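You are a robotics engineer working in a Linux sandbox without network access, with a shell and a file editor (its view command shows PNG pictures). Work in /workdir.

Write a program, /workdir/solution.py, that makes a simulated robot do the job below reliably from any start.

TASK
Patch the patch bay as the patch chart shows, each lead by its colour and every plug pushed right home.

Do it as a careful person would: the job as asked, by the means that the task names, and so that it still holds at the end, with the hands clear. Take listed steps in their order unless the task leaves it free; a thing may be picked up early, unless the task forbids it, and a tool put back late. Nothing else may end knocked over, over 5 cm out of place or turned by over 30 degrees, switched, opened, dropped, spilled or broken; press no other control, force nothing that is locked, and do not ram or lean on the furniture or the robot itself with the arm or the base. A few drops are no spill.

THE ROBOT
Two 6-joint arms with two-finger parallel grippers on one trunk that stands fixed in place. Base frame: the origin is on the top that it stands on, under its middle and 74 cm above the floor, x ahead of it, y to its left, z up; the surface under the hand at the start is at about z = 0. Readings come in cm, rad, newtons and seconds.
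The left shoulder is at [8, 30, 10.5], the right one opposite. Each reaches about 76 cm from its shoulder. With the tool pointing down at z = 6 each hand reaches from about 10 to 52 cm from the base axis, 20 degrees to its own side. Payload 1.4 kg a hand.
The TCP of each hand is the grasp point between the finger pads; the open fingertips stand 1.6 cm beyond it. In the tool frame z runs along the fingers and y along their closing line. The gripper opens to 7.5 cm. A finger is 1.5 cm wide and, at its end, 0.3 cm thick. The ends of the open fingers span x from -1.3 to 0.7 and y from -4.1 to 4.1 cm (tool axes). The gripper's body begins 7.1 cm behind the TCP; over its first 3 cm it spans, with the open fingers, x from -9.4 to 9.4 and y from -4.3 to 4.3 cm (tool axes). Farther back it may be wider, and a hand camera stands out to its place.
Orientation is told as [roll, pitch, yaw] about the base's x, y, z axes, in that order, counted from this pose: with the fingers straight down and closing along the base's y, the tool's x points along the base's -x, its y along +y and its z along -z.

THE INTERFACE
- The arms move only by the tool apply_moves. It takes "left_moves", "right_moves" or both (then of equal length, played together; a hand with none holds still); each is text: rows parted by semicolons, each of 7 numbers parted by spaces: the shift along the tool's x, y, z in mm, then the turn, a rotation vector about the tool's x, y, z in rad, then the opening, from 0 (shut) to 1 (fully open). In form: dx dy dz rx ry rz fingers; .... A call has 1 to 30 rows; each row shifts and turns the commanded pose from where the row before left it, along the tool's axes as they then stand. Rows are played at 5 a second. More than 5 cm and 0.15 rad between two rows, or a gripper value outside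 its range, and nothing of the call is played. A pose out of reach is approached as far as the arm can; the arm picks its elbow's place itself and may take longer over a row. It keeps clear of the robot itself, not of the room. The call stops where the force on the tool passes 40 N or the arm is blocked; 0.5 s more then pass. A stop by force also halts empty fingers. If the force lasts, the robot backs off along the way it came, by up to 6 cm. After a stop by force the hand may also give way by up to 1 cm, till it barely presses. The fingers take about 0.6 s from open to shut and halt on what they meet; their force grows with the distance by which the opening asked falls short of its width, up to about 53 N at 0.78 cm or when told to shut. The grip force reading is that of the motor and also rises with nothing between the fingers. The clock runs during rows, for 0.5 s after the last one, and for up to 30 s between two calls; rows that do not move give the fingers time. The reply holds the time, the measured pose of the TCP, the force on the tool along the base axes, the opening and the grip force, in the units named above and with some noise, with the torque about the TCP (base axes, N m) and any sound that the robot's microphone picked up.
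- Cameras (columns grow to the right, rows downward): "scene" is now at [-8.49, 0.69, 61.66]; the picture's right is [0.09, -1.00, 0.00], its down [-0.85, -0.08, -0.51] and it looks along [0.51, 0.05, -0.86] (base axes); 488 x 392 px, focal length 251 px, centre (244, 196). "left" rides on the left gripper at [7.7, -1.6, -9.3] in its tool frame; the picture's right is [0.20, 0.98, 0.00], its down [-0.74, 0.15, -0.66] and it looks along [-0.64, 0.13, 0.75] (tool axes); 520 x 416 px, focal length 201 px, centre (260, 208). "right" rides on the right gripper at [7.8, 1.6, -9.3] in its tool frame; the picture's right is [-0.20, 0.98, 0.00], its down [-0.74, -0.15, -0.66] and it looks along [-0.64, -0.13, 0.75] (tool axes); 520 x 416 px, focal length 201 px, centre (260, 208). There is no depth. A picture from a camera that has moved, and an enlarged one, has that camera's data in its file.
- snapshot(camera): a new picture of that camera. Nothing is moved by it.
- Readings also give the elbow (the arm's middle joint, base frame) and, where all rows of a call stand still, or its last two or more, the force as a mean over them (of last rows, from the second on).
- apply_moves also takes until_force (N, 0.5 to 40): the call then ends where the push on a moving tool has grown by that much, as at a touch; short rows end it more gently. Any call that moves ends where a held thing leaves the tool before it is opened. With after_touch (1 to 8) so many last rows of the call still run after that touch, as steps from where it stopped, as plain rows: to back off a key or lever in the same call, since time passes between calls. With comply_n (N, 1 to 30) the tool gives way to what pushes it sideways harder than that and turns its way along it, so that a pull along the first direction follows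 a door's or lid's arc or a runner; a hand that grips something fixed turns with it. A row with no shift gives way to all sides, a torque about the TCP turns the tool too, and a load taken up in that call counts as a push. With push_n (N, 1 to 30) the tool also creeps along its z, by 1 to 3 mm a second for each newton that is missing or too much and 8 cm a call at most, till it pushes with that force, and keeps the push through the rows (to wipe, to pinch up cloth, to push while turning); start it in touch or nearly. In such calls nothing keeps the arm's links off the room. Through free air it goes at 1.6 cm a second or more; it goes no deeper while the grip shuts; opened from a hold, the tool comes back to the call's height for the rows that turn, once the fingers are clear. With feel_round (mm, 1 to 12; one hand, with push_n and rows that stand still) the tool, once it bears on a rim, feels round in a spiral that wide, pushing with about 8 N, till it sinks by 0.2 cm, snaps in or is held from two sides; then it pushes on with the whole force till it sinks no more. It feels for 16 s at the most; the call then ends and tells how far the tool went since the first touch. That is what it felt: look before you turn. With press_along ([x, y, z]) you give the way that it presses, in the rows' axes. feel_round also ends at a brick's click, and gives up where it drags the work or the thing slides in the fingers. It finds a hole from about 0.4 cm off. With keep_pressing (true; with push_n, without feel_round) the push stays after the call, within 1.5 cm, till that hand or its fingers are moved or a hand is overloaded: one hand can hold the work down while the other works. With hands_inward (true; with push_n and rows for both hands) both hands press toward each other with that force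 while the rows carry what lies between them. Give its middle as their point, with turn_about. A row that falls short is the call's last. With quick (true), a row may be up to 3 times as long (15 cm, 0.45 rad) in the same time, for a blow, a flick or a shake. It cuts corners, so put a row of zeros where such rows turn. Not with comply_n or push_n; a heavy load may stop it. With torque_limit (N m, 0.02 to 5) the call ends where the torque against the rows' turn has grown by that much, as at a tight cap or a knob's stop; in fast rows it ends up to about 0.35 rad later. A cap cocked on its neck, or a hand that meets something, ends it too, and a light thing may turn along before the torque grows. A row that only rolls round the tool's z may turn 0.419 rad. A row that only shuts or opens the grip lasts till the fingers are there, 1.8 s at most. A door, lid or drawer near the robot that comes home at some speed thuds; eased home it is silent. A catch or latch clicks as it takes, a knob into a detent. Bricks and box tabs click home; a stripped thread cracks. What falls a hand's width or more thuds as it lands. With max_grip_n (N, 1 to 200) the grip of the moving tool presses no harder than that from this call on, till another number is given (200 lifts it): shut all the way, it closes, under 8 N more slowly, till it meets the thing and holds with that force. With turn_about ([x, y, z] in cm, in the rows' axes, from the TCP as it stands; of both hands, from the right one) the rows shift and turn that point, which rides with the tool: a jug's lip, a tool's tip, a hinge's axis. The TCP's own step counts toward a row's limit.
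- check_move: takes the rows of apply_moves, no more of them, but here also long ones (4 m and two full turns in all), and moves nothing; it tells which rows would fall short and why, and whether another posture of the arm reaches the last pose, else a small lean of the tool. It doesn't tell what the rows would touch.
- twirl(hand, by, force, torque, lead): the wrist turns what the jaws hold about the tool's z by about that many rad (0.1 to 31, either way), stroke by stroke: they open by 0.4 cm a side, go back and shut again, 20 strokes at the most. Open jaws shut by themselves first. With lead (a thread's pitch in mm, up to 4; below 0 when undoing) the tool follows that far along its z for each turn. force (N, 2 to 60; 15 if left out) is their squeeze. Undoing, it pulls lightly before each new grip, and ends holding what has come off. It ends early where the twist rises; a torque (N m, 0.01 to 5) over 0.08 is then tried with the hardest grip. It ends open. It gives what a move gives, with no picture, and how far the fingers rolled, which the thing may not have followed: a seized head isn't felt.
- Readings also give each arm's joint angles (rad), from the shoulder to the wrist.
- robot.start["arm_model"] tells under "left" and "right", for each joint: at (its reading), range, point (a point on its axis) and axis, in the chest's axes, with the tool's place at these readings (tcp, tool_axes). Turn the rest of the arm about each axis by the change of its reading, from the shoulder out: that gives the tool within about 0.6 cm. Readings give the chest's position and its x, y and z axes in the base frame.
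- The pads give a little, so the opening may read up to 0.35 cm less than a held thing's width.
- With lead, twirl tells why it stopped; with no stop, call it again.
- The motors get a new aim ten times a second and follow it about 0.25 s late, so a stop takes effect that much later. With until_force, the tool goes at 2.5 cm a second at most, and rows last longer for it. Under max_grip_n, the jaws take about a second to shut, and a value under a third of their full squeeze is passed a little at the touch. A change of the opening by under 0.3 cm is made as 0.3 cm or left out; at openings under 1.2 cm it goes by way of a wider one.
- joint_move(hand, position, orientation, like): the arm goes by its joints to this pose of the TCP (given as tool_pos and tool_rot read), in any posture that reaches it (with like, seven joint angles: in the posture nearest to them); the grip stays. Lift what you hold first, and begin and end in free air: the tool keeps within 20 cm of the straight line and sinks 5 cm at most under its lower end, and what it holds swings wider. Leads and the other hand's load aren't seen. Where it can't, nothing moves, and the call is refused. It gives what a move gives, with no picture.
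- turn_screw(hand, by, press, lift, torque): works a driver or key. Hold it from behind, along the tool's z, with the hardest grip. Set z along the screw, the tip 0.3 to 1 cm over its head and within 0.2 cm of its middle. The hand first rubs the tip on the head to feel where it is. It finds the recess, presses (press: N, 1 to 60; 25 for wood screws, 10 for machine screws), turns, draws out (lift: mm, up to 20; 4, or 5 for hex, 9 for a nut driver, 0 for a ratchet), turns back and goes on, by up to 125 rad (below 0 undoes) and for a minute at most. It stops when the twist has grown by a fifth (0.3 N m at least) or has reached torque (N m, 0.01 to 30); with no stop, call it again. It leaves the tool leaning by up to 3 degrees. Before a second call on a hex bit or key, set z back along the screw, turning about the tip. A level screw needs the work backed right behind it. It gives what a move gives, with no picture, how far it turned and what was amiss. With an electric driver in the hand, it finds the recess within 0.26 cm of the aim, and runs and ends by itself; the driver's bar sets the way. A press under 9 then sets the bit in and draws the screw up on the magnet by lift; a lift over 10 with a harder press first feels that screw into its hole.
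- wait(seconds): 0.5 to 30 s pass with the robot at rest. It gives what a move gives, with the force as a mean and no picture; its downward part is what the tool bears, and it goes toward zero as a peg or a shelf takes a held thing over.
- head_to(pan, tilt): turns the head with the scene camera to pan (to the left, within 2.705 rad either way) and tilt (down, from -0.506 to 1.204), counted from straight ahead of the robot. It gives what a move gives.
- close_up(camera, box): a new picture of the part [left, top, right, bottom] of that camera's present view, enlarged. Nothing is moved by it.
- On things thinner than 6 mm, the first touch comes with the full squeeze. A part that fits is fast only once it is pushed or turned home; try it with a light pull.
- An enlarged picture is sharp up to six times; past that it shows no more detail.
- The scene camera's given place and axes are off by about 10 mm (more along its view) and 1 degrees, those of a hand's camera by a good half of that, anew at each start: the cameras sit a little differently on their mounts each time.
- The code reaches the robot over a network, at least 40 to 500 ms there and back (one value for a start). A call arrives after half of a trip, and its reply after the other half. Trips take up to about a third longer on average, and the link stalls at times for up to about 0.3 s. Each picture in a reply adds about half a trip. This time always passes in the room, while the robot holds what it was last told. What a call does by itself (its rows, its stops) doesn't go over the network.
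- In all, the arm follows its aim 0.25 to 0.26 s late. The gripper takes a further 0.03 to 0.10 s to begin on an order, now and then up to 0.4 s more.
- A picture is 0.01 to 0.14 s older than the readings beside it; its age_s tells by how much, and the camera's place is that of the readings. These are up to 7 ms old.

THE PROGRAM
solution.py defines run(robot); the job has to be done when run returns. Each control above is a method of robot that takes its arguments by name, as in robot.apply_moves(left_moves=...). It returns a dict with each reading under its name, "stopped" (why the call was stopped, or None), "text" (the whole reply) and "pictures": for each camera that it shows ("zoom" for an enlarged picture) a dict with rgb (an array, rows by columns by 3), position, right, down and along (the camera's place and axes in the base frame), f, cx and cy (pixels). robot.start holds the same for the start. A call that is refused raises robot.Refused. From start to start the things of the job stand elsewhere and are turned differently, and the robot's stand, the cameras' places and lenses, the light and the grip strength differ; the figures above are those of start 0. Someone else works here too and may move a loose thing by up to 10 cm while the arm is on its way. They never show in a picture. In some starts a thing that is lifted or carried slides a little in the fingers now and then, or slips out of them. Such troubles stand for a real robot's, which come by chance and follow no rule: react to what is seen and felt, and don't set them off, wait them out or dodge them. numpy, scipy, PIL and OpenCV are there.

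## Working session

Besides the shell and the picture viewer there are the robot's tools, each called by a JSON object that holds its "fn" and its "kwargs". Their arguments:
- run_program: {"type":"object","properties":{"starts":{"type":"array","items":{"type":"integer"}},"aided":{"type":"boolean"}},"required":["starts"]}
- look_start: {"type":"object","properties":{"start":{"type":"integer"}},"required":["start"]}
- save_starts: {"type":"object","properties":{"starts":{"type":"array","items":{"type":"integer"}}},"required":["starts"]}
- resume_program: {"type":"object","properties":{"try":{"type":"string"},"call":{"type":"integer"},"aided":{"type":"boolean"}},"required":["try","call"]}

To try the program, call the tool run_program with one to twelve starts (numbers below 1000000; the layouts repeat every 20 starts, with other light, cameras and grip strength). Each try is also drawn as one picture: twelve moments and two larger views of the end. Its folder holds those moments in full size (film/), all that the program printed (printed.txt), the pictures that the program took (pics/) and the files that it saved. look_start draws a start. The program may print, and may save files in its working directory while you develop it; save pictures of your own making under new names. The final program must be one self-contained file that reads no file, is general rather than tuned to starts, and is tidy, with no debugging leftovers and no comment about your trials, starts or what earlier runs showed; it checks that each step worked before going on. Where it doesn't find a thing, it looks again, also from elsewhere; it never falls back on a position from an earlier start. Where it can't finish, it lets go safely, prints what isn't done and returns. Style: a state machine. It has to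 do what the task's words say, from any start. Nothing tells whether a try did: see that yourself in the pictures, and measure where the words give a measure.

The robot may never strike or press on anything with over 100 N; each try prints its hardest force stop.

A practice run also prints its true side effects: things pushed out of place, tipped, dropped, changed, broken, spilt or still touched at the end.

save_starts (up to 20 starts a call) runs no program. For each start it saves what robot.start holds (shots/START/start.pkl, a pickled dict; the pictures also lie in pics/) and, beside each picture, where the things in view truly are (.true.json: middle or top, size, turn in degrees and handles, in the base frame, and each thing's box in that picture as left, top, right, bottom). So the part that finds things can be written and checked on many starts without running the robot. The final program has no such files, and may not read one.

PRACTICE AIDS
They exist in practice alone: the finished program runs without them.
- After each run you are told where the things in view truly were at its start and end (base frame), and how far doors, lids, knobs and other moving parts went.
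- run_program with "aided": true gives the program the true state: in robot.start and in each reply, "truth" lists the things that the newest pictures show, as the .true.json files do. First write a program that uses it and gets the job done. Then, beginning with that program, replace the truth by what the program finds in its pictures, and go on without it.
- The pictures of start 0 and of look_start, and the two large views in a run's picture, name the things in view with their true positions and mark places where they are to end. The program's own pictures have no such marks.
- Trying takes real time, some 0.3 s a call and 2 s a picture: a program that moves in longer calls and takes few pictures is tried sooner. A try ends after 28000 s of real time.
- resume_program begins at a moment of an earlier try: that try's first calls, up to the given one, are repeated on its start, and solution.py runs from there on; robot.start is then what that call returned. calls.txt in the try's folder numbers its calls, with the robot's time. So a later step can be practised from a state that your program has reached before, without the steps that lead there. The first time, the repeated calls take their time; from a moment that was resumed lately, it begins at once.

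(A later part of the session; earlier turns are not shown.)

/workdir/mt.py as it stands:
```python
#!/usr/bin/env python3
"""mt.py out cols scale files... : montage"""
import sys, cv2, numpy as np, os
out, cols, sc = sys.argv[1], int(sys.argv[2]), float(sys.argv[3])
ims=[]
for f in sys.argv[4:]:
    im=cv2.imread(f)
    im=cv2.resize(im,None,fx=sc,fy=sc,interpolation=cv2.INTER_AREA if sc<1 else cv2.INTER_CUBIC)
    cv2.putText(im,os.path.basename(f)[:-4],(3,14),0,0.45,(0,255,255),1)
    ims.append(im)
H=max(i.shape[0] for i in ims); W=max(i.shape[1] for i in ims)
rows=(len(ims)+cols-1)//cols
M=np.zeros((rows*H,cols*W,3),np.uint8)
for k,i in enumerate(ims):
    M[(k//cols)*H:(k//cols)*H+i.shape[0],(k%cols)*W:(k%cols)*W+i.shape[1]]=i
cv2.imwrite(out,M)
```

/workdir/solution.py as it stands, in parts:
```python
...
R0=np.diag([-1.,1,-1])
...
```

View /workdir/v/b.png

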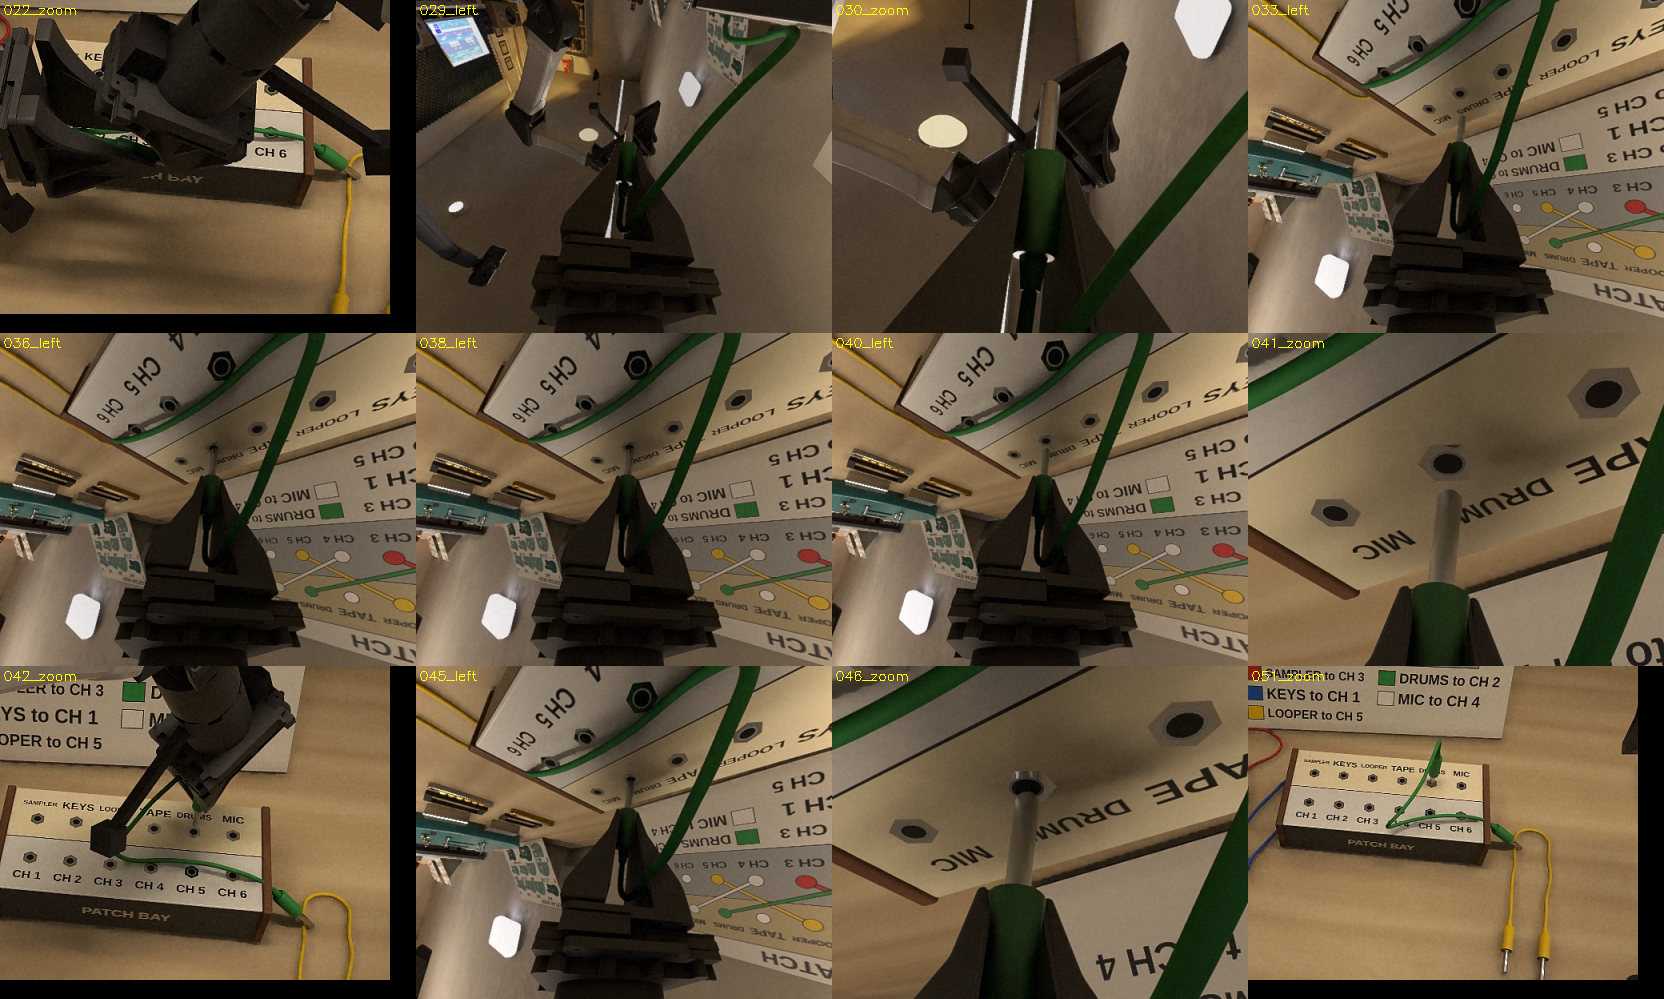

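```bash
cd /workdir; python kin2.py; cat kin.py | head -50
```

```text
(array([0.4, 0.3, 1.4, 0.9, 1.2, 0.5]), np.float64(0.6361638408550037))
(array([0.4  , 0.3  , 1.401, 0.899, 1.2  , 0.5  ]), np.float64(0.6365813943314049))
max a by tip yaw (left arm), margin .1
               0  15  30  45  60  75  90 105 120 135 150 165 180 195 210 225 240 255 270 285 300 315 330 345
(15, 0)       65  65  55  40  30  25  20  20  20  25  30  35  50  65  65  65  55   .   .   .   .   .   .  65
(20, 0)       65  65  60  45  30  25  20  20  20  20  25  30  40  55  65  65  65   .   .   .   .   .   .  65
(20, 10)      65  65  65  65  55  45  35  35  30  30  35  40  45  55  65  65  65  65   .   .   .   .   .  65
(15, 15)      65  65  65  65  60  55  50  45  45  45  50  55  60  65  65  65  65  65  30   .   .   .   .  65
(25, 20)       .  65  65  65  65  65  55  45  40  40  35  40  40  45  55  65  65  65  65  65   .   .   .   .
(35, 20)       .   .  65  65  65  65  50  35  30  25  25  20  25  25  30  40  55  65  65  65   .   .   .   .
(42, 20)       .   .   .  65  65  60  40  25  20  15  15  10  15  15  20  25  40  60  65  65   .   .   .   .
(20, 30)       .   .  65  65  65  65  65  65  65  60  55  55  50  55  55  60  65  65  65  65  65  65  65   .
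(30, 30)       .   .   .  65  65  65  65  60  50  40  35  35  35  35  35  40  50  60  65  65  65  65   .   .
(40, 30)       .   .   .   .  65  65  65  45  35  25  20  20  15  20  20  25  35  45  65  65  65   .   .   .
(30, 45)       .   .   .   .   .   .  65  65  65  55  45  35  30  25  25  25  30  35  40  55  65  65  65  65
(42, 43)       .   .   .   .   .  65  65  65  45  30  20  15  10  10  10  10  15  20  35  55  65  65   .   .
(20, -10)     65  60  35  20  10   5   5   5   5   5  10  15  25  45  65  65   .   .   .   .   .   .   .  55
(20, -20)     65   . -20 -15 -15 -15 -15 -15 -15 -15 -15 -15 -20   .  65  60   .   .   .   .   .   .   .  55
insertion: min beta by heading
                 -120 -105  -90  -75  -60  -45  -30  -15    0   15   30   45   60
(32, 10)       7    0    0    0    0    0    0    0    0    0    0    0    0    0
(32, 10)      13    0    0    0    0    0    0    0    0    0    0    0    0    0
(32, 0)        7    0    0    0    0    0    0    0    0    0    0    0    0    0
(32, 0)       13   10   10   10   10   10   10   10   10   10   10   15    .    .
(32, -10)      7   15   10   10   10   10   10   10   10   10   15    .    .    0
(32, -10)     13   30   25   20   20   20   20   20   20   25   45    .    .    .
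(40, 10)       7    0    0    0    0    0    0    0    0    0    0    0    0    0
(40, 10)      13    .   10   10   10   10   10   10   10   10   10   10   10    .
(40, 0)        7    0    5    5    5    5    5    5    5    5    5    5    0    0
(40, 0)       13    .   25   20   15   15   15   15   15   15   20   35    .    .
(40, -10)      7   40   25   25   20   20   20   20   20   25   35    .    .    .
(40, -10)     13   65   40   30   30   25   25   30   30   35   50    .    .    .
(43, -12)      7    .   40   35   30   30   30   30   30   35   50    .    .    .
(43, -12)     13    .   50   40   35   35   35   35   40   45   60    .    .    .
import numpy as np, pickle
from scipy.spatial.transform import Rotation as Rot
def rv(v): return Rot.from_rotvec(v).as_matrix()
R0=np.diag([-1.,1,-1])
J=[0,1,3,4,5,6]
class Kin:
    def __init__(s,m,chest):
        s.at=np.array(m['at'])[J]; s.rng=np.array(m['range'])[J]
        s.pt=np.array(m['point'])[J]+chest; s.ax=np.array(m['axis'])[J]
        s.ax/=np.linalg.norm(s.ax,axis=1)[:,None]
        s.tcp=np.array(m['tcp'])+chest
        U,_,V=np.linalg.svd(np.array(m['tool_axes']).T); s.R=U@V
    def fk(s,q,full=False):
        R=np.eye(3); t=np.zeros(3); P=[];A=[]
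        for i in range(6):
            P.append(R@s.pt[i]+t); A.append(R@s.ax[i])
            Ri=rv(s.ax[i]*(q[i]-s.at[i])); t=t+R@(s.pt[i]-Ri@s.pt[i]); R=R@Ri
        if full: return R@s.tcp+t,R@s.R,np.array(P),np.array(A)
        return R@s.tcp+t,R@s.R
    def ik(s,p,R,q0,it=60):
        q=np.array(q0,float)
        for k in range(it):
            pp,RR,P,A=s.fk(q,True)
            e=np.r_[p-pp,15*Rot.from_matrix(R@RR.T).as_rotvec()]
            if np.linalg.norm(e)<0.01: break
            Jm=np.vstack([np.cross(A,pp-P).T,15*A.T])
            dq=Jm.T@np.linalg.solve(Jm@Jm.T+0.5*np.eye(6),e)
            q+=dq*min(1,0.4/np.abs(dq).max())
        return q,np.linalg.norm(e)
def load(s=0):
    d=pickle.load(open(f'/workdir/shots/{s}/start.pkl','rb'))
    return d,{h:Kin(d['arm_model'][h],np.array(d['chest position'])) for h in('left','right')}
if __name__=='__main__':
    d,K=load()
    np.set_printoptions(precision=3,suppress=True)
    for h in K:
        k=K[h]
        print(k.fk(k.at)[0],d[h+'_tool_pos'],Rot.from_matrix(k.fk(k.at)[1]@R0.T).as_euler('xyz'),d[h+'_tool_rot'])
        q=np.array([0,0,np.pi/2,0,np.pi/2,0])
        p,R,P,A=k.fk(q,True); print(p,R,P,A,sep='\n')
    print(K['left'].fk([0.307, -0.099, 1.82, 1.424, 1.555, 0.309]))
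    for s in range(20):
        d,K=load(s); p,R,P,A=K['left'].fk(np.array([0,0,np.pi/2,0,np.pi/2,0]),True); print(p,P[0],P[3], d['pictures']['scene']['position'],d['pictures']['scene']['f'],d['pictures']['left']['f'],d['pictures']['right']['f'])
```

```bash
cd /workdir; cat > lib1.py <<'EOF'
import numpy as np, time, json
from scipy.spatial.transform import Rotation as Rot
np.set_printoptions(precision=2,suppress=True,linewidth=200)
UP=np.array([0,0,1.]); R0=np.diag([-1.,1,-1]); SIDE={'left':1,'right':-1}
L1,FX,FZ,L4,LT,LX=26.4,24.5,6.0,7.4,16.63,4.395; L2=np.hypot(FX,FZ)
RNG=np.array([[-2.583,3.019],[-1.536,2.059],[0.035,3.054],[-1.536,1.536],[0.035,3.107],[-2.059,2.059]])
def rv(v): return Rot.from_rotvec(v).as_matrix()
def tool(yaw,pitch): return rv([0,0,np.radians(yaw)])@rv([0,-np.radians(pitch),0])@R0
def dirn(yaw): return np.array([np.cos(np.radians(yaw)),np.sin(np.radians(yaw)),0])
def ik(hand,p,R):
    sg=SIDE[hand]; z=R[:,2]; W=p-LT*z-LX*R[:,0]-np.array([6,30*sg,10.5])
    az=np.arctan2(W[1],W[0]); er=np.array([np.cos(az),np.sin(az),0]); et=np.array([-er[1],er[0],0])
    pit=np.arctan2(-z[2],z@er); j5=np.arcsin(np.clip(z@et,-1,1))
    r=np.hypot(W[0],W[1])-2-L4*np.cos(pit); h=W[2]+L4*np.sin(pit); D=np.hypot(r,h)
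    c=(D*D+L1*L1-L2*L2)/(2*D*L1)
    if abs(c)>1: return None,-1
    a1=np.arctan2(h,r)+np.arccos(c); q2=np.pi/2-a1
    fp=np.arctan2(FZ,FX)-np.arctan2(h-L1*np.sin(a1),r-L1*np.cos(a1))
    n=-np.sin(pit)*er-np.cos(pit)*UP
    q6=np.arctan2(R[:,0]@np.cross(z,n),R[:,0]@n)
    q=np.array([-sg*az,q2,fp-q2+np.pi/2,pit-fp,np.pi/2+sg*j5,-sg*q6])
    return q,min((q-RNG[:,0]).min(),(RNG[:,1]-q).min())
def fk(hand,q):
    sg=SIDE[hand]; az=-sg*q[0]; er=np.array([np.cos(az),np.sin(az),0]); et=np.array([-er[1],er[0],0])
    ray=lambda a:np.cos(a)*er+np.sin(a)*UP
    fp=q[2]+q[1]-np.pi/2; pit=q[3]+fp; j5=sg*(q[4]-np.pi/2); q6=-sg*q[5]
    W=np.array([6,30*sg,10.5])+2*er+L1*ray(np.pi/2-q[1])+L2*ray(np.arctan2(FZ,FX)-fp)+L4*ray(-pit)
    z=np.cos(j5)*ray(-pit)+np.sin(j5)*et; n=ray(-pit-np.pi/2)
    x=np.cos(q6)*n+np.sin(q6)*np.cross(z,n)
    return W+LT*z+LX*x,np.c_[x,np.cross(z,x),z]
_LOG=open('log.txt','w')
def log(*a): print(*a,file=_LOG,flush=True)
class Arm:
    def __init__(s,robot,hand):
        s.robot,s.hand,s.sg=robot,hand,SIDE[hand]; s.take(robot.start); s.open=1.0 if s.gap>2 else 0.
    def take(s,r):
        h=s.hand; s.r=r; s.p=np.array(r[h+'_tool_pos']); s.R=Rot.from_euler('xyz',r[h+'_tool_rot']).as_matrix()@R0
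        s.gap=r[h+'_finger_gap']; s.F=np.array(r[h+'_force'])
    def rows(s,poses,step=3.0,turn=0.12):
        out=[]; p,R=s.p,s.R
        for P,Q in poses:
            w=Rot.from_matrix(R.T@Q).as_rotvec(); d=np.array(P)-p
            n=max(1,int(np.ceil(np.linalg.norm(d)/step)),int(np.ceil(np.linalg.norm(w)/turn)))
            for i in range(n):
                out.append(np.r_[R.T@d/n*10,w/n,s.open]); R=R@rv(w/n)
            p=np.array(P)
        return out
    def play(s,rows,**k):
        for i in range(0,len(rows),30):
            r=s.robot.apply_moves(**{s.hand+'_moves':';'.join(' '.join(f'{x:.4f}' for x in r) for r in rows[i:i+30])},**k)
            s.take(r)
            if r['stopped']: break
        return r
    def go(s,p,R=None,step=3.0,turn=0.12,tag='go',**k):
        R=s.R if R is None else R
        r=s.play(s.rows([(p,R)],step,turn),**k); s.show(tag,p,R); return r
    def path(s,poses,step=3.0,turn=0.12,tag='path',**k):
        r=s.play(s.rows(poses,step,turn),**k); s.show(tag,*poses[-1]); return r
    def swing(s,p,R,lift=0,**k):
        q0,q1=ik(s.hand,s.p,s.R)[0],ik(s.hand,np.array(p,float),R)[0]
        n=int(np.ceil(max(np.abs(q1-q0).max()/0.11,np.linalg.norm(p-s.p)/2.8,1))); poses=[]
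        for t in np.linspace(0,1,n+1)[1:]:
            poses.append((s.p+(p-s.p)*t+UP*lift*np.sin(np.pi*t),fk(s.hand,q0+(q1-q0)*t)[1]))
        return s.path(poses,step=4,turn=0.14,tag='swing',**k)
    def grip(s,o,**k):
        s.open=o; r=s.play([np.r_[np.zeros(6),o]]*2,**k); s.show('grip'); return r
    def show(s,t,p=None,R=None):
        r=s.r;h=s.hand
        e='' if p is None else f' err {s.p-p} {np.round(np.degrees(Rot.from_matrix(s.R@R.T).as_rotvec()),1)}'
        ex=[l for l in r['text'].split('\n') if not any(l.startswith(x) for x in ('clock','left_','right_','chest','head','left joints','right joints'))]
        log(f"{r['clock']:.1f} {h} {t} p {s.p}{e} F {s.F} gap {s.gap} {r[h+'_grip_force']} {r['stopped'] or ''} {ex or ''}")
def zoom(robot,cam,pic,P,half):
    d=np.array(P)-pic['position']; z=d@pic['along']
    u=pic['cx']+pic['f']*(d@pic['right'])/z; v=pic['cy']+pic['f']*(d@pic['down'])/z
    h=half*pic['f']/z; H,W=pic['rgb'].shape[:2]
    return robot.close_up(camera=cam,box=[int(max(0,u-h*W/H)),int(max(0,v-h)),int(min(W,u+h*W/H)),int(min(H,v+h))])
def get(r,name): return [t for t in r.get('truth',[]) if name in t['name']]
def snap(robot,A):
    r=robot.snapshot(camera=A.hand); return r['pictures'][A.hand],r
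def near(r,name,p): return min(get(r,name),key=lambda t:np.linalg.norm(np.array(t['centre'])-p))
EOF
python - <<'EOF'
exec(open('/workdir/lib1.py').read())
for h in SIDE:
    q=np.array([0.4,0.3,1.4,0.9,1.2,0.5]); print(ik(h,*fk(h,q)))
for p in [(20,-14),(22,-16),(20,-20),(18,-15)]:
    print(p,[(y,round(ik('right',np.r_[p,2.0],tool(y+180,-42))[1],2)) for y in range(90,271,15)])
EOF
cat > t.py <<'EOF'
def hole(row,col):
    a=np.radians(-1.2); ex=np.array([np.cos(a),np.sin(a),0]); ey=np.array([-ex[1],ex[0],0])
    return np.array([34.7,0.1,5.8])+ex*(2.5 if row==0 else -2.5)+ey*(10-4*col)
def run(robot):
    A=Arm(robot,'right'); B=Arm(robot,'left'); sc=robot.start['pictures']['scene']
    c=np.array([29.1,-27.3,0.7]); yaw=173; d=dirn(yaw); name='green plug'
    A.open=0.4; R=tool(yaw+180,0); g=c-0.8*d+0.9*UP
    A.go(g+[0,0,9],R); pic,r=snap(robot,A)
    A.go(g+[0,0,3.5],R); A.go(g+[0,0,1],R,step=1)
    pic,r=snap(robot,A); t=near(r,name,A.p); log(t)
    A.go(g+[0,0,-1],R,step=0.3,until_force=6); A.grip(0)
    S=np.array([18,-9,0.]); y2=130; R=tool(y2+180,0)
    A.go(A.p+[0,0,3],step=1); A.swing(S+[0,0,4],R)
    B.swing(np.array([12,8,9.]),tool(-70,50))
    def look():
        pic,r=snap(robot,B); zoom(robot,'left',pic,A.p,7); t=near(r,name,A.p); log(t, 'in hand',A.R.T@(np.array(t['centre'])-A.p))
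    look()
    A.go(S+[0,0,2.1],R,step=1)
    A.grip(0,max_grip_n=6); look()
    K=np.array([-1.3,0,1.6]); k0=S+0.4*UP+R@K*[1,1,0]
    for a0,a1 in ((0,20),(20,42)):
        A.path([(k0-tool(y2+180,-a)@K,tool(y2+180,-a)) for a in np.linspace(a0,a1,5)[1:]]); look()
    R=tool(y2+180,-42)
    A.go(A.p-1.5*UP,R,step=0.3,until_force=6); look()
    A.grip(0,max_grip_n=200); look()
    A.go(A.p+6*UP,R,step=1.5); look()
    pic,r=snap(robot,A)
    B.swing(np.array([22,14,16.]),tool(-50,50))
    H=hole(1,1); R=tool(40,48)
    A.swing(np.array([22,-6,15.]),R); look()
    pic,r=snap(robot,A); zoom(robot,'right',pic,A.p,6); zoom(robot,'scene',sc,A.p,20)
EOF
cat lib1.py t.py > solution.py
```

```text
(array([0.4, 0.3, 1.4, 0.9, 1.2, 0.5]), np.float64(0.6359999999999997))
(array([0.4, 0.3, 1.4, 0.9, 1.2, 0.5]), np.float64(0.6359999999999997))
(20, -14) [(90, np.float64(0.22)), (105, np.float64(0.41)), (120, np.float64(0.6)), (135, np.float64(0.54)), (150, np.float64(0.39)), (165, np.float64(0.28)), (180, np.float64(0.18)), (195, np.float64(0.11)), (210, np.float64(0.06)), (225, np.float64(0.04)), (240, np.float64(0.05)), (255, np.float64(0.08)), (270, np.float64(0.14))]
(22, -16) [(90, np.float64(0.32)), (105, np.float64(0.51)), (120, np.float64(0.61)), (135, np.float64(0.46)), (150, np.float64(0.33)), (165, np.float64(0.22)), (180, np.float64(0.14)), (195, np.float64(0.08)), (210, np.float64(0.05)), (225, np.float64(0.04)), (240, np.float64(0.06)), (255, np.float64(0.11)), (270, np.float64(0.18))]
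(20, -20) [(90, np.float64(0.33)), (105, np.float64(0.49)), (120, np.float64(0.53)), (135, np.float64(0.42)), (150, np.float64(0.33)), (165, np.float64(0.25)), (180, np.float64(0.2)), (195, np.float64(0.16)), (210, np.float64(0.14)), (225, np.float64(0.14)), (240, np.float64(0.16)), (255, np.float64(0.21)), (270, np.float64(0.27))]
(18, -15) [(90, np.float64(0.17)), (105, np.float64(0.35)), (120, np.float64(0.52)), (135, np.float64(0.55)), (150, np.float64(0.42)), (165, np.float64(0.32)), (180, np.float64(0.23)), (195, np.float64(0.16)), (210, np.float64(0.11)), (225, np.float64(0.09)), (240, np.float64(0.09)), (255, np.float64(0.12)), (270, np.float64(0.17))]
```

{"fn": "run_program", "kwargs": {"starts": [0], "aided": true}}

```text
start 0: the program ran to its end; ended at 34 s after 39 calls; force stops 0; side effects: pb green a is still touched; picture: runs/012_start0/film.png
truly, at the start (base frame, cm): red lead middle [45.4, 23.0, 0.3]; red plug middle [35.0, 24.9, 0.7], turned -80.0 degrees; red plug middle [35.7, 20.6, 0.7], turned -80.0 degrees; blue lead middle [33.9, 16.0, 0.3]; blue plug middle [24.6, 23.0, 0.7], turned -116.0 degrees; blue plug middle [22.7, 19.1, 0.7], turned -116.0 degrees; yellow lead middle [27.5, -20.2, 0.3]; yellow plug middle [16.5, -16.4, 0.7], turned -98.0 degrees; yellow plug middle [15.9, -20.7, 0.7], turned -98.0 degrees; green lead middle [40.2, -30.8, 0.3]; green plug middle [29.1, -27.3, 0.7], turned -97.0 degrees; green plug middle [28.6, -31.6, 0.7], turned -97.0 degrees; white lead middle [43.0, 34.5, 0.3]; white plug middle [33.2, 40.7, 0.7], turned -111.0 degrees; white plug middle [31.6, 36.6, 0.7], turned -111.0 degrees; tailpiece middle [43.1, -39.0, 0.7], turned -90.0 degrees
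truly, at the end (base frame, cm): red lead middle [45.4, 23.0, 0.3]; red plug middle [35.0, 24.9, 0.7], turned -80.0 degrees; red plug middle [35.7, 20.6, 0.7], turned -80.0 degrees; blue lead middle [33.9, 16.0, 0.3]; blue plug middle [24.6, 23.0, 0.7], turned -116.0 degrees; blue plug middle [22.7, 19.1, 0.7], turned -116.0 degrees; yellow lead middle [26.7, -19.6, 0.3]; yellow plug middle [15.5, -16.4, 0.7], turned -94.0 degrees; yellow plug middle [15.1, -20.7, 0.7], turned -97.0 degrees; green lead middle [30.2, -8.4, 12.6]; green plug middle [21.5, -5.2, 14.3], turned -62.0 degrees; green plug middle [26.9, -20.5, 1.8], turned -4.0 degrees; white lead middle [43.0, 34.5, 0.3]; white plug middle [33.2, 40.7, 0.7], turned -111.0 degrees; white plug middle [31.6, 36.6, 0.7], turned -111.0 degrees; patch bay middle [34.7, 0.1, 3.0], turned -91.0 degrees
```

```bash
cd /workdir; cat runs/012_start0/log.txt; python mt.py v/b.png 4 0.8 $(ls runs/012_start0/pics/*zoom.png) $(ls runs/012_start0/pics/0[1-9]*right.png)
```

```text
1.4 right go p [ 30.01 -27.42  10.57] err [ 0.12 -0.02 -0.03] [0.3 0.4 0.1] F [ 5.5 -1.2  2.9] gap 3.01 0.1  
2.6 right go p [ 29.98 -27.41   5.57] err [ 0.09 -0.01  0.47] [ 0.3 -0.7  0.1] F [ 1.4 -0.1  2.7] gap 3.01 0.0  
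3.9 right go p [ 29.88 -27.45   2.55] err [-0.01 -0.05 -0.05] [-0.  -0.1 -0.2] F [ 3.1 -2.   1.3] gap 3.01 0.0  
{'name': 'green plug', 'centre': [29.1, -27.3, 0.7], 'size': [1.4, 1.4, 7.2], 'yaw': -97.0, 'tilt': 90, 'foot_top_z': [0.0, 1.4]}
6.0 right go p [ 29.64 -27.39   1.69] err [-0.25  0.01  1.09] [-0.2  0.4 -0.2] F [-1.   0.2 -0.4] gap 3.01 0.1 stopped in row 6 (right hand): the force on the tool changed by as much as was asked; the commanded pose now lies on the row's line, as far along as the tool got ["stopped in row 6 (right hand): the force on the tool changed by as much as was asked; the commanded pose now lies on the row's line, as far along as the tool got"]
7.2 right grip p [ 29.64 -27.41   1.68] F [-1.7 -2.   0.6] gap 1.26 53.1  
8.5 right go p [ 29.46 -27.43   4.08] err [-0.18 -0.02 -0.6 ] [0.  0.8 0. ] F [ 0.1 -1.  -3.1] gap 1.26 52.7  
12.1 right swing p [18.22 -9.33  4.14] err [ 0.22 -0.33  0.14] [-0.6 -0.4  0.2] F [ 0.5 -1.4  0.1] gap 1.27 52.8  
14.7 left swing p [19.83 14.22  9.76] err [7.83 6.22 0.76] [13.4  6.5 19.2] F [2.7 0.1 2. ] gap 7.5 0.1  ["left hand out of reach, approached as far as the arm can: row 10 (row 10: the arm would meet the robot's body; short by 2.0 cm and 0.087 rad)"]
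{'name': 'green plug', 'centre': [17.7, -8.4, 3.2], 'size': [1.4, 1.4, 7.2], 'yaw': -141.0, 'tilt': 91, 'foot_top_z': [2.3, 4.0]} in hand [1.06 0.21 0.93]
16.4 right go p [18.3  -8.68  2.47] err [0.3  0.32 0.37] [ 0.2 -1.  -0. ] F [ 1.2 -0.4  2.1] gap 1.27 53.1  
17.5 right grip p [18.3  -8.68  2.44] F [-0.9  0.5  1.3] gap 1.33 8.6  
{'name': 'green plug', 'centre': [17.9, -7.9, 1.5], 'size': [1.4, 1.4, 7.2], 'yaw': -141.0, 'tilt': 92, 'foot_top_z': [0.7, 2.4]} in hand [0.86 0.18 0.93]
19.3 right path p [18.28 -9.26  2.39] err [-0.12  0.22  0.04] [0.3 0.  0. ] F [2.2 2.7 2.4] gap 1.33 9.2  
{'name': 'green plug', 'centre': [17.6, -8.4, 1.6], 'size': [1.4, 1.4, 7.2], 'yaw': -138.0, 'tilt': 111, 'foot_top_z': [-0.4, 3.7]} in hand [0.76 0.03 1.12]
21.6 right path p [18.67 -9.94  2.94] err [-0.23  0.14  0.48] [ 1.2  0.9 -0.3] F [-4.8  1.4  5.4] gap 1.36 4.8  
{'name': 'green plug', 'centre': [17.7, -8.9, 2.2], 'size': [1.4, 1.4, 7.2], 'yaw': -135.0, 'tilt': 116, 'foot_top_z': [-0.1, 4.5]} in hand [ 0.52 -0.08  1.51]
23.3 right go p [18.63 -9.84  3.08] err [-0.04  0.1   1.64] [ 1.3  1.3 -0.4] F [ 1.5 -1.2  1.8] gap 1.36 4.9 stopped in row 3 (right hand): the force on the tool changed by as much as was asked; the commanded pose now lies on the row's line, as far along as the tool got ["stopped in row 3 (right hand): the force on the tool changed by as much as was asked; the commanded pose now lies on the row's line, as far along as the tool got"]
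{'name': 'green plug', 'centre': [17.7, -8.8, 2.3], 'size': [1.4, 1.4, 7.2], 'yaw': -135.0, 'tilt': 117, 'foot_top_z': [0.0, 4.7]} in hand [ 0.46 -0.05  1.53]
24.7 right grip p [18.67 -9.86  3.07] F [0.  0.8 1. ] gap 1.27 53.1  
{'name': 'green plug', 'centre': [17.7, -8.8, 2.3], 'size': [1.4, 1.4, 7.2], 'yaw': -135.0, 'tilt': 117, 'foot_top_z': [0.0, 4.7]} in hand [ 0.5  -0.07  1.55]
26.5 right go p [18.67 -9.99  8.58] err [ 0.   -0.13 -0.49] [-0. -0.  0.] F [-1.7 -0.1 -3.2] gap 1.27 53.6  
{'name': 'green plug', 'centre': [17.8, -8.9, 7.8], 'size': [1.4, 1.4, 7.2], 'yaw': -135.0, 'tilt': 115, 'foot_top_z': [5.5, 10.0]} in hand [0.51 0.04 1.51]
28.3 left swing p [21.75 14.22 15.22] err [-0.25  0.22 -0.78] [1.2 1.1 0.3] F [-3.5 -1.7 -4.7] gap 7.5 0.0  
33.0 right swing p [21.88 -5.94 15.17] err [-0.12  0.06  0.17] [-0.5  0.3 -0. ] F [-0.4 -0.3  0. ] gap 1.27 53.5  
{'name': 'green plug', 'centre': [21.5, -5.2, 14.3], 'size': [1.4, 1.4, 7.2], 'yaw': -62.0, 'tilt': 25, 'foot_top_z': [10.7, 17.9]} in hand [0.51 0.81 0.72]
```

View /workdir/v/b.png

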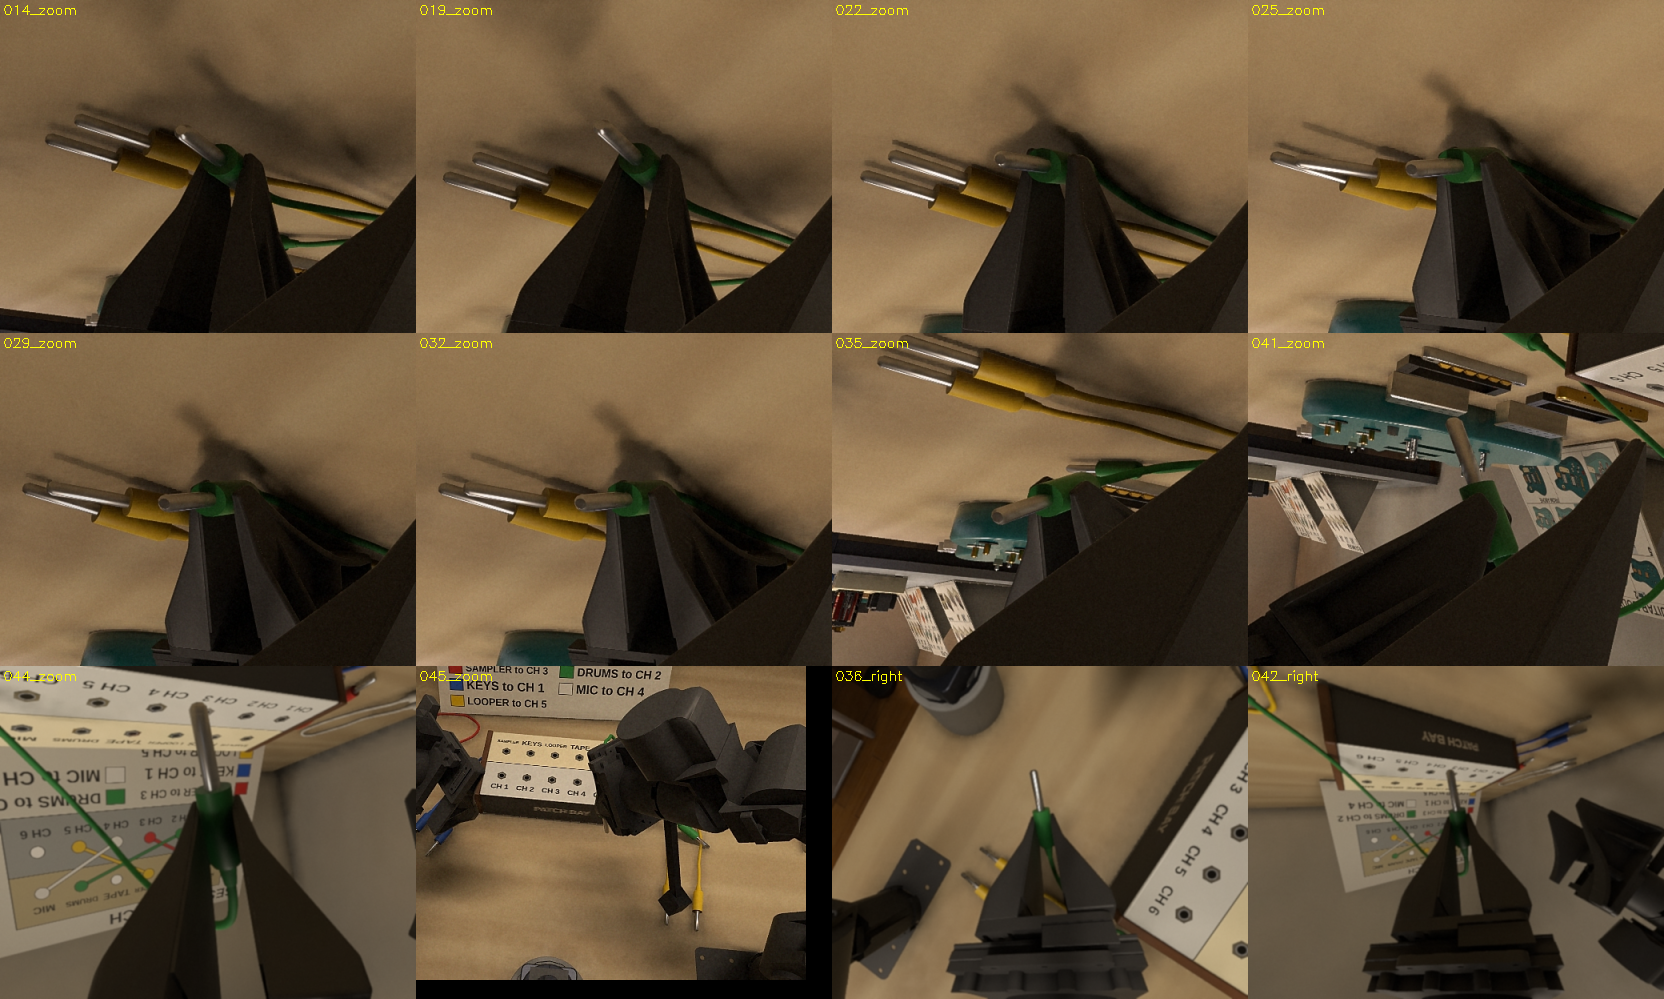

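```bash
cd /workdir; cat > t.py <<'EOF'
def hole(row,col):
    a=np.radians(-1.2); ex=np.array([np.cos(a),np.sin(a),0]); ey=np.array([-ex[1],ex[0],0])
    return np.array([34.7,0.1,5.8])+ex*(2.5 if row==0 else -2.5)+ey*(10-4*col)
def run(robot):
    A=Arm(robot,'right'); B=Arm(robot,'left'); sc=robot.start['pictures']['scene']
    c=np.array([29.1,-27.3,0.7]); yaw=173; d=dirn(yaw); name='green plug'
    A.open=0.4; R=tool(yaw+180,0); g=c-0.4*d+0.9*UP
    A.go(g+[0,0,9],R)
    A.go(g+[0,0,3.5],R); A.go(g+[0,0,1],R,step=1)
    A.go(g+[0,0,-1],R,step=0.3,until_force=6); A.grip(0)
    A.go(A.p+[0,0,3],step=1); R=tool(0,45)
    A.swing(np.array([20,-14,7.]),tool(0,20)); A.swing(np.array([23.,-6,5.3]),R)
    B.swing(np.array([28,16,16]),tool(-70,50)); B.swing(np.array([23,4,10.]),tool(-90,60))
    def look():
        pic,r=snap(robot,B); zoom(robot,'left',pic,A.p,6); t=near(r,name,A.p); log(t, 'in hand',A.R.T@(np.array(t['centre'])-A.p),get(r,'patch bay'))
    A.go([23,-6,5.2],R)
    A.grip(0,max_grip_n=6); look()
    for x in (25,26,26.5,27,27.5,28):
        r=A.go([x,-6,5.2],R,step=0.3,until_force=6); look()
        if r['stopped']: break
    A.grip(0,max_grip_n=200)
    A.go(A.p-[1,0,0],R); look()
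    A.go(A.p+7.5*UP,R); look()
    pic,r=snap(robot,A); zoom(robot,'right',pic,A.p,6); zoom(robot,'scene',sc,A.p,20)
EOF
cat lib1.py t.py > solution.py
```

```text
(no output)
```

{"fn": "run_program", "kwargs": {"starts": [0], "aided": true}}

```text
start 0: the program ran to its end; ended at 39 s after 42 calls; force stops 0; side effects: pb green a is still touched; picture: runs/013_start0/film.png
truly, at the start (base frame, cm): red lead middle [45.4, 23.0, 0.3]; red plug middle [35.0, 24.9, 0.7], turned -80.0 degrees; red plug middle [35.7, 20.6, 0.7], turned -80.0 degrees; blue lead middle [33.9, 16.0, 0.3]; blue plug middle [24.6, 23.0, 0.7], turned -116.0 degrees; blue plug middle [22.7, 19.1, 0.7], turned -116.0 degrees; yellow lead middle [27.5, -20.2, 0.3]; yellow plug middle [16.5, -16.4, 0.7], turned -98.0 degrees; yellow plug middle [15.9, -20.7, 0.7], turned -98.0 degrees; green lead middle [40.2, -30.8, 0.3]; green plug middle [29.1, -27.3, 0.7], turned -97.0 degrees; green plug middle [28.6, -31.6, 0.7], turned -97.0 degrees; white lead middle [43.0, 34.5, 0.3]; white plug middle [33.2, 40.7, 0.7], turned -111.0 degrees; white plug middle [31.6, 36.6, 0.7], turned -111.0 degrees; tailpiece middle [43.1, -39.0, 0.7], turned -90.0 degrees
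truly, at the end (base frame, cm): red lead middle [45.4, 23.0, 0.3]; red plug middle [35.0, 24.9, 0.7], turned -80.0 degrees; red plug middle [35.7, 20.6, 0.7], turned -80.0 degrees; blue lead middle [33.9, 16.0, 0.3]; blue plug middle [24.6, 23.0, 0.7], turned -116.0 degrees; blue plug middle [22.7, 19.1, 0.7], turned -116.0 degrees; yellow lead middle [27.5, -20.2, 0.3]; yellow plug middle [16.5, -16.4, 0.7], turned -98.0 degrees; yellow plug middle [15.9, -20.7, 0.7], turned -98.0 degrees; green lead middle [32.0, -12.1, 8.5]; green plug middle [21.6, -5.6, 11.1], turned -93.0 degrees; green plug middle [27.5, -25.5, 0.8], turned -22.0 degrees; white lead middle [43.0, 34.5, 0.3]; patch bay middle [34.7, 0.1, 3.0], turned -91.0 degrees; patch chart middle [60.4, 4.1, 13.3], turned -88.0 degrees; guitar bridge middle [30.5, -39.0, 0.7], turned -90.0 degrees
```

```bash
cd /workdir; cut -c1-330 runs/013_start0/log.txt; python mt.py v/b.png 4 0.8 $(ls runs/013_start0/pics/*zoom.png) $(ls runs/013_start0/pics/0[1-9]*right.png)
```

```text
1.4 right go p [ 29.63 -27.37  10.56] err [ 0.13 -0.02 -0.04] [0.3 0.4 0.2] F [ 4.4 -1.8  2.5] gap 3.01 0.1  
2.4 right go p [ 29.61 -27.32   5.57] err [0.11 0.03 0.47] [ 0.2 -0.8 -0.3] F [ 0.  -1.3  2.5] gap 3.01 0.0  
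3.7 right go p [ 29.36 -27.38   2.55] err [-0.14 -0.03 -0.05] [-0.1  0.4 -0.1] F [-1.5 -0.9  1.7] gap 3.01 0.1  
5.5 right go p [ 29.54 -27.35   1.63] err [ 0.04 -0.    1.03] [-0.1  0.  -0.1] F [ 1.  -0.1  0.5] gap 3.01 0.1 stopped in row 6 (right hand): the force on the tool changed by as much as was asked; the commanded pose now lies on the row's line, as far along as the tool got ["stopped in row 6 (right hand): the force on the tool ch
6.7 right grip p [ 29.52 -27.38   1.62] F [ 3.3  0.1 -0.2] gap 1.26 52.4  
8.0 right go p [ 29.04 -27.4    4.12] err [-0.48 -0.02 -0.5 ] [-0.1  0.8  0.1] F [-3.9 -0.2 -3.7] gap 1.26 52.8  
10.2 right swing p [ 20.11 -14.07   7.29] err [ 0.11 -0.07  0.29] [-0.2  0.3  0.3] F [4.5 2.4 2.3] gap 1.26 53.4  
11.8 right swing p [22.99 -6.08  5.37] err [-0.01 -0.08  0.07] [ 0.1 -0.2 -0. ] F [ 1.2 -0.4  0.5] gap 1.26 53.3  
16.1 left swing p [28.14 16.25 15.97] err [ 0.14  0.25 -0.03] [0.7 0.7 0.9] F [4.9 1.6 4. ] gap 7.5 0.0  
18.1 left swing p [22.99  3.81 10.39] err [-0.01 -0.19  0.39] [-0.8 -1.4 -0.3] F [ 4.  -0.2  3. ] gap 7.5 0.1  
19.0 right go p [22.97 -6.07  5.35] err [-0.03 -0.07  0.15] [ 0.1 -0.2  0.1] F [-0.4 -0.4  1.2] gap 1.26 53.2  
20.0 right grip p [22.99 -6.    5.4 ] F [ 0.7 -0.6  1.8] gap 1.33 9.7  
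{'name': 'green plug', 'centre': [22.8, -5.5, 4.6], 'size': [1.4, 1.4, 7.2], 'yaw': -93.0, 'tilt': 46, 'foot_top_z': [1.6, 7.6]} in hand [0.7  0.5  0.43] [{'name': 'patch bay', 'centre': [34.7, 0.1, 3.0], 'size': [27.6, 13.4, 5.9], 'yaw': -91.0, 'tilt': 0, 'foot_top_z': [0.0, 5.9]}]
22.5 right go p [22.98 -6.    5.39] err [-2.02  0.    0.19] [ 0.1 -0.5  0.1] F [ 1.3 -0.4  0.8] gap 1.33 8.6  ['right hand out of reach, approached as far as the arm can: row 7 (row 7: the arm would meet the other arm; short by 0.3 cm and 0.0 rad)']
{'name': 'green plug', 'centre': [22.8, -5.5, 4.6], 'size': [1.4, 1.4, 7.2], 'yaw': -93.0, 'tilt': 46, 'foot_top_z': [1.6, 7.6]} in hand [0.69 0.5  0.43] [{'name': 'patch bay', 'centre': [34.7, 0.1, 3.0], 'size': [27.6, 13.4, 5.9], 'yaw': -91.0, 'tilt': 0, 'foot_top_z': [0.0, 5.9]}]
25.7 right go p [22.97 -6.01  5.37] err [-3.03 -0.01  0.17] [ 0.1 -0.5  0.1] F [ 1.1 -0.4  2. ] gap 1.33 9.3  
{'name': 'green plug', 'centre': [22.8, -5.5, 4.6], 'size': [1.4, 1.4, 7.2], 'yaw': -93.0, 'tilt': 46, 'foot_top_z': [1.6, 7.6]} in hand [0.67 0.51 0.42] [{'name': 'patch bay', 'centre': [34.7, 0.1, 3.0], 'size': [27.6, 13.4, 5.9], 'yaw': -91.0, 'tilt': 0, 'foot_top_z': [0.0, 5.9]}]
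26.9 right go p [22.97 -6.01  5.37] err [-3.53 -0.01  0.17] [ 0.1 -0.5  0.1] F [ 1.  -0.4  2.2] gap 1.33 9.2  ['right hand out of reach, approached as far as the arm can: row 1 (row 1: the arm would meet the other arm; short by 0.3 cm and 0.0 rad)']
{'name': 'green plug', 'centre': [22.7, -5.5, 4.6], 'size': [1.4, 1.4, 7.2], 'yaw': -93.0, 'tilt': 46, 'foot_top_z': [1.6, 7.5]} in hand [0.74 0.51 0.35] [{'name': 'patch bay', 'centre': [34.7, 0.1, 3.0], 'size': [27.6, 13.4, 5.9], 'yaw': -91.0, 'tilt': 0, 'foot_top_z': [0.0, 5.9]}]
29.6 right go p [22.96 -6.01  5.36] err [-4.04 -0.01  0.16] [ 0.1 -0.5  0.1] F [ 0.8 -0.7  0.8] gap 1.33 8.7  ['right hand out of reach, approached as far as the arm can: row 8 (row 8: the arm would meet the other arm; short by 0.3 cm and 0.0 rad)']
{'name': 'green plug', 'centre': [22.7, -5.5, 4.5], 'size': [1.4, 1.4, 7.2], 'yaw': -93.0, 'tilt': 46, 'foot_top_z': [1.5, 7.5]} in hand [0.8  0.51 0.42] [{'name': 'patch bay', 'centre': [34.7, 0.1, 3.0], 'size': [27.6, 13.4, 5.9], 'yaw': -91.0, 'tilt': 0, 'foot_top_z': [0.0, 5.9]}]
31.8 right go p [22.96 -6.01  5.35] err [-4.54 -0.01  0.15] [ 0.1 -0.5  0.2] F [1.3 0.  1.2] gap 1.33 9.5  ['right hand out of reach, approached as far as the arm can: row 6 (row 6: the arm would meet the other arm; short by 0.3 cm and 0.0 rad)']
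{'name': 'green plug', 'centre': [22.7, -5.5, 4.5], 'size': [1.4, 1.4, 7.2], 'yaw': -93.0, 'tilt': 46, 'foot_top_z': [1.5, 7.5]} in hand [0.79 0.51 0.41] [{'name': 'patch bay', 'centre': [34.7, 0.1, 3.0], 'size': [27.6, 13.4, 5.9], 'yaw': -91.0, 'tilt': 0, 'foot_top_z': [0.0, 5.9]}]
33.7 right go p [22.95 -6.02  5.35] err [-5.05 -0.02  0.15] [ 0.1 -0.5  0.2] F [ 0.4 -1.   1. ] gap 1.33 9.2  ['right hand out of reach, approached as far as the arm can: row 4 (row 4: the arm would meet the other arm; short by 0.3 cm and 0.0 rad)']
{'name': 'green plug', 'centre': [22.7, -5.5, 4.5], 'size': [1.4, 1.4, 7.2], 'yaw': -93.0, 'tilt': 46, 'foot_top_z': [1.5, 7.5]} in hand [0.78 0.52 0.42] [{'name': 'patch bay', 'centre': [34.7, 0.1, 3.0], 'size': [27.6, 13.4, 5.9], 'yaw': -91.0, 'tilt': 0, 'foot_top_z': [0.0, 5.9]}]
35.1 right grip p [22.96 -6.01  5.28] F [ 0.3 -0.9 -0.4] gap 1.26 53.2  
36.0 right go p [22.12 -5.89  5.23] err [ 0.16  0.12 -0.05] [ 0.4 -0.3 -0. ] F [ 1.6 -0.2  0. ] gap 1.26 52.9  
{'name': 'green plug', 'centre': [21.9, -5.4, 4.4], 'size': [1.4, 1.4, 7.2], 'yaw': -93.0, 'tilt': 46, 'foot_top_z': [1.4, 7.4]} in hand [0.75 0.48 0.43] [{'name': 'patch bay', 'centre': [34.7, 0.1, 3.0], 'size': [27.6, 13.4, 5.9], 'yaw': -91.0, 'tilt': 0, 'foot_top_z': [0.0, 5.9]}]
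37.6 right go p [21.97 -6.11 12.04] err [-0.15 -0.22 -0.69] [-1.2  0.3  0.1] F [ 2.3 -3.3 -3.8] gap 1.26 53.1  
{'name': 'green plug', 'centre': [21.6, -5.6, 11.1], 'size': [1.4, 1.4, 7.2], 'yaw': -93.0, 'tilt': 47, 'foot_top_z': [8.1, 14.1]} in hand [0.92 0.53 0.4 ] [{'name': 'patch bay', 'centre': [34.7, 0.1, 3.0], 'size': [27.6, 13.4, 5.9], 'yaw': -91.0, 'tilt': 0, 'foot_top_z': [0.0, 5.9]}]
```

View /workdir/v/b.png

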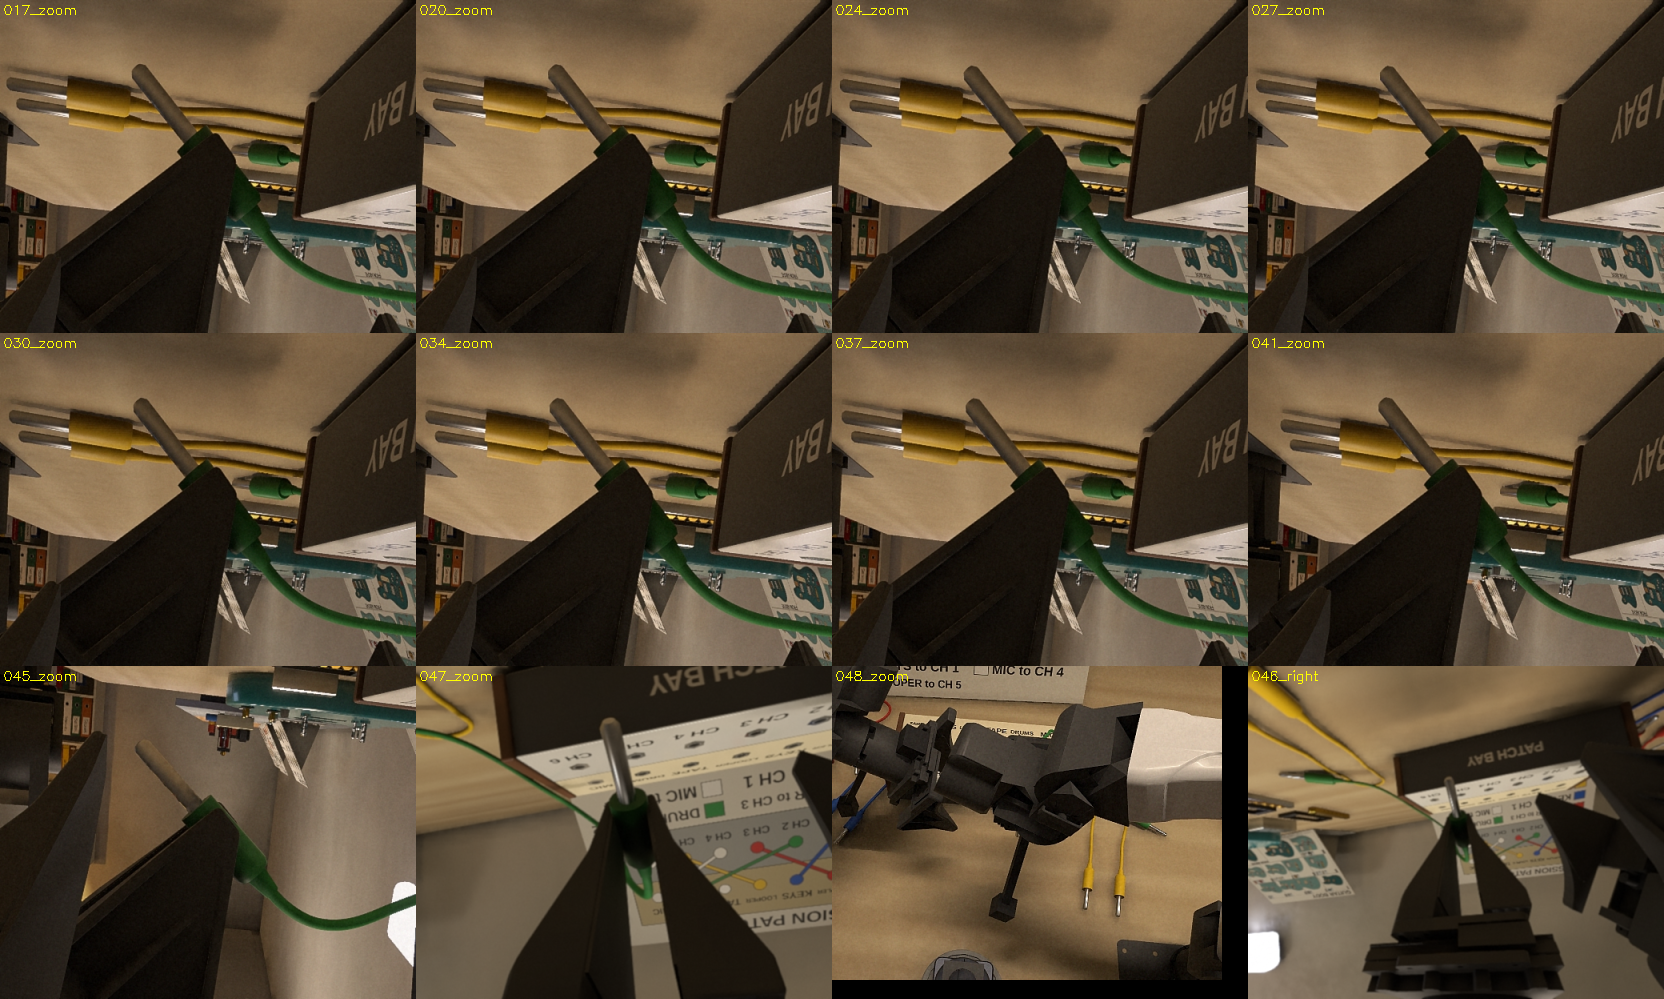

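```bash
cd /workdir; sed -i 's/B.swing(np.array(\[28,16,16\]),tool(-70,50)); B.swing(np.array(\[23,4,10.\]),tool(-90,60))/B.swing(np.array([23,10,11.]),tool(-90,60))/' t.py; sed -i "s/,get(r,'patch bay'))/,[b['centre'] for b in get(r,'patch bay')])/" t.py; sed -i "s/{r\['stopped'\] or ''} {ex or ''}/{(r['stopped'] or '')[:70]} {[e[:200] for e in ex if not e.startswith('stopped')] or ''}/" lib1.py; cat lib1.py t.py > solution.py
```

```text
(no output)
```

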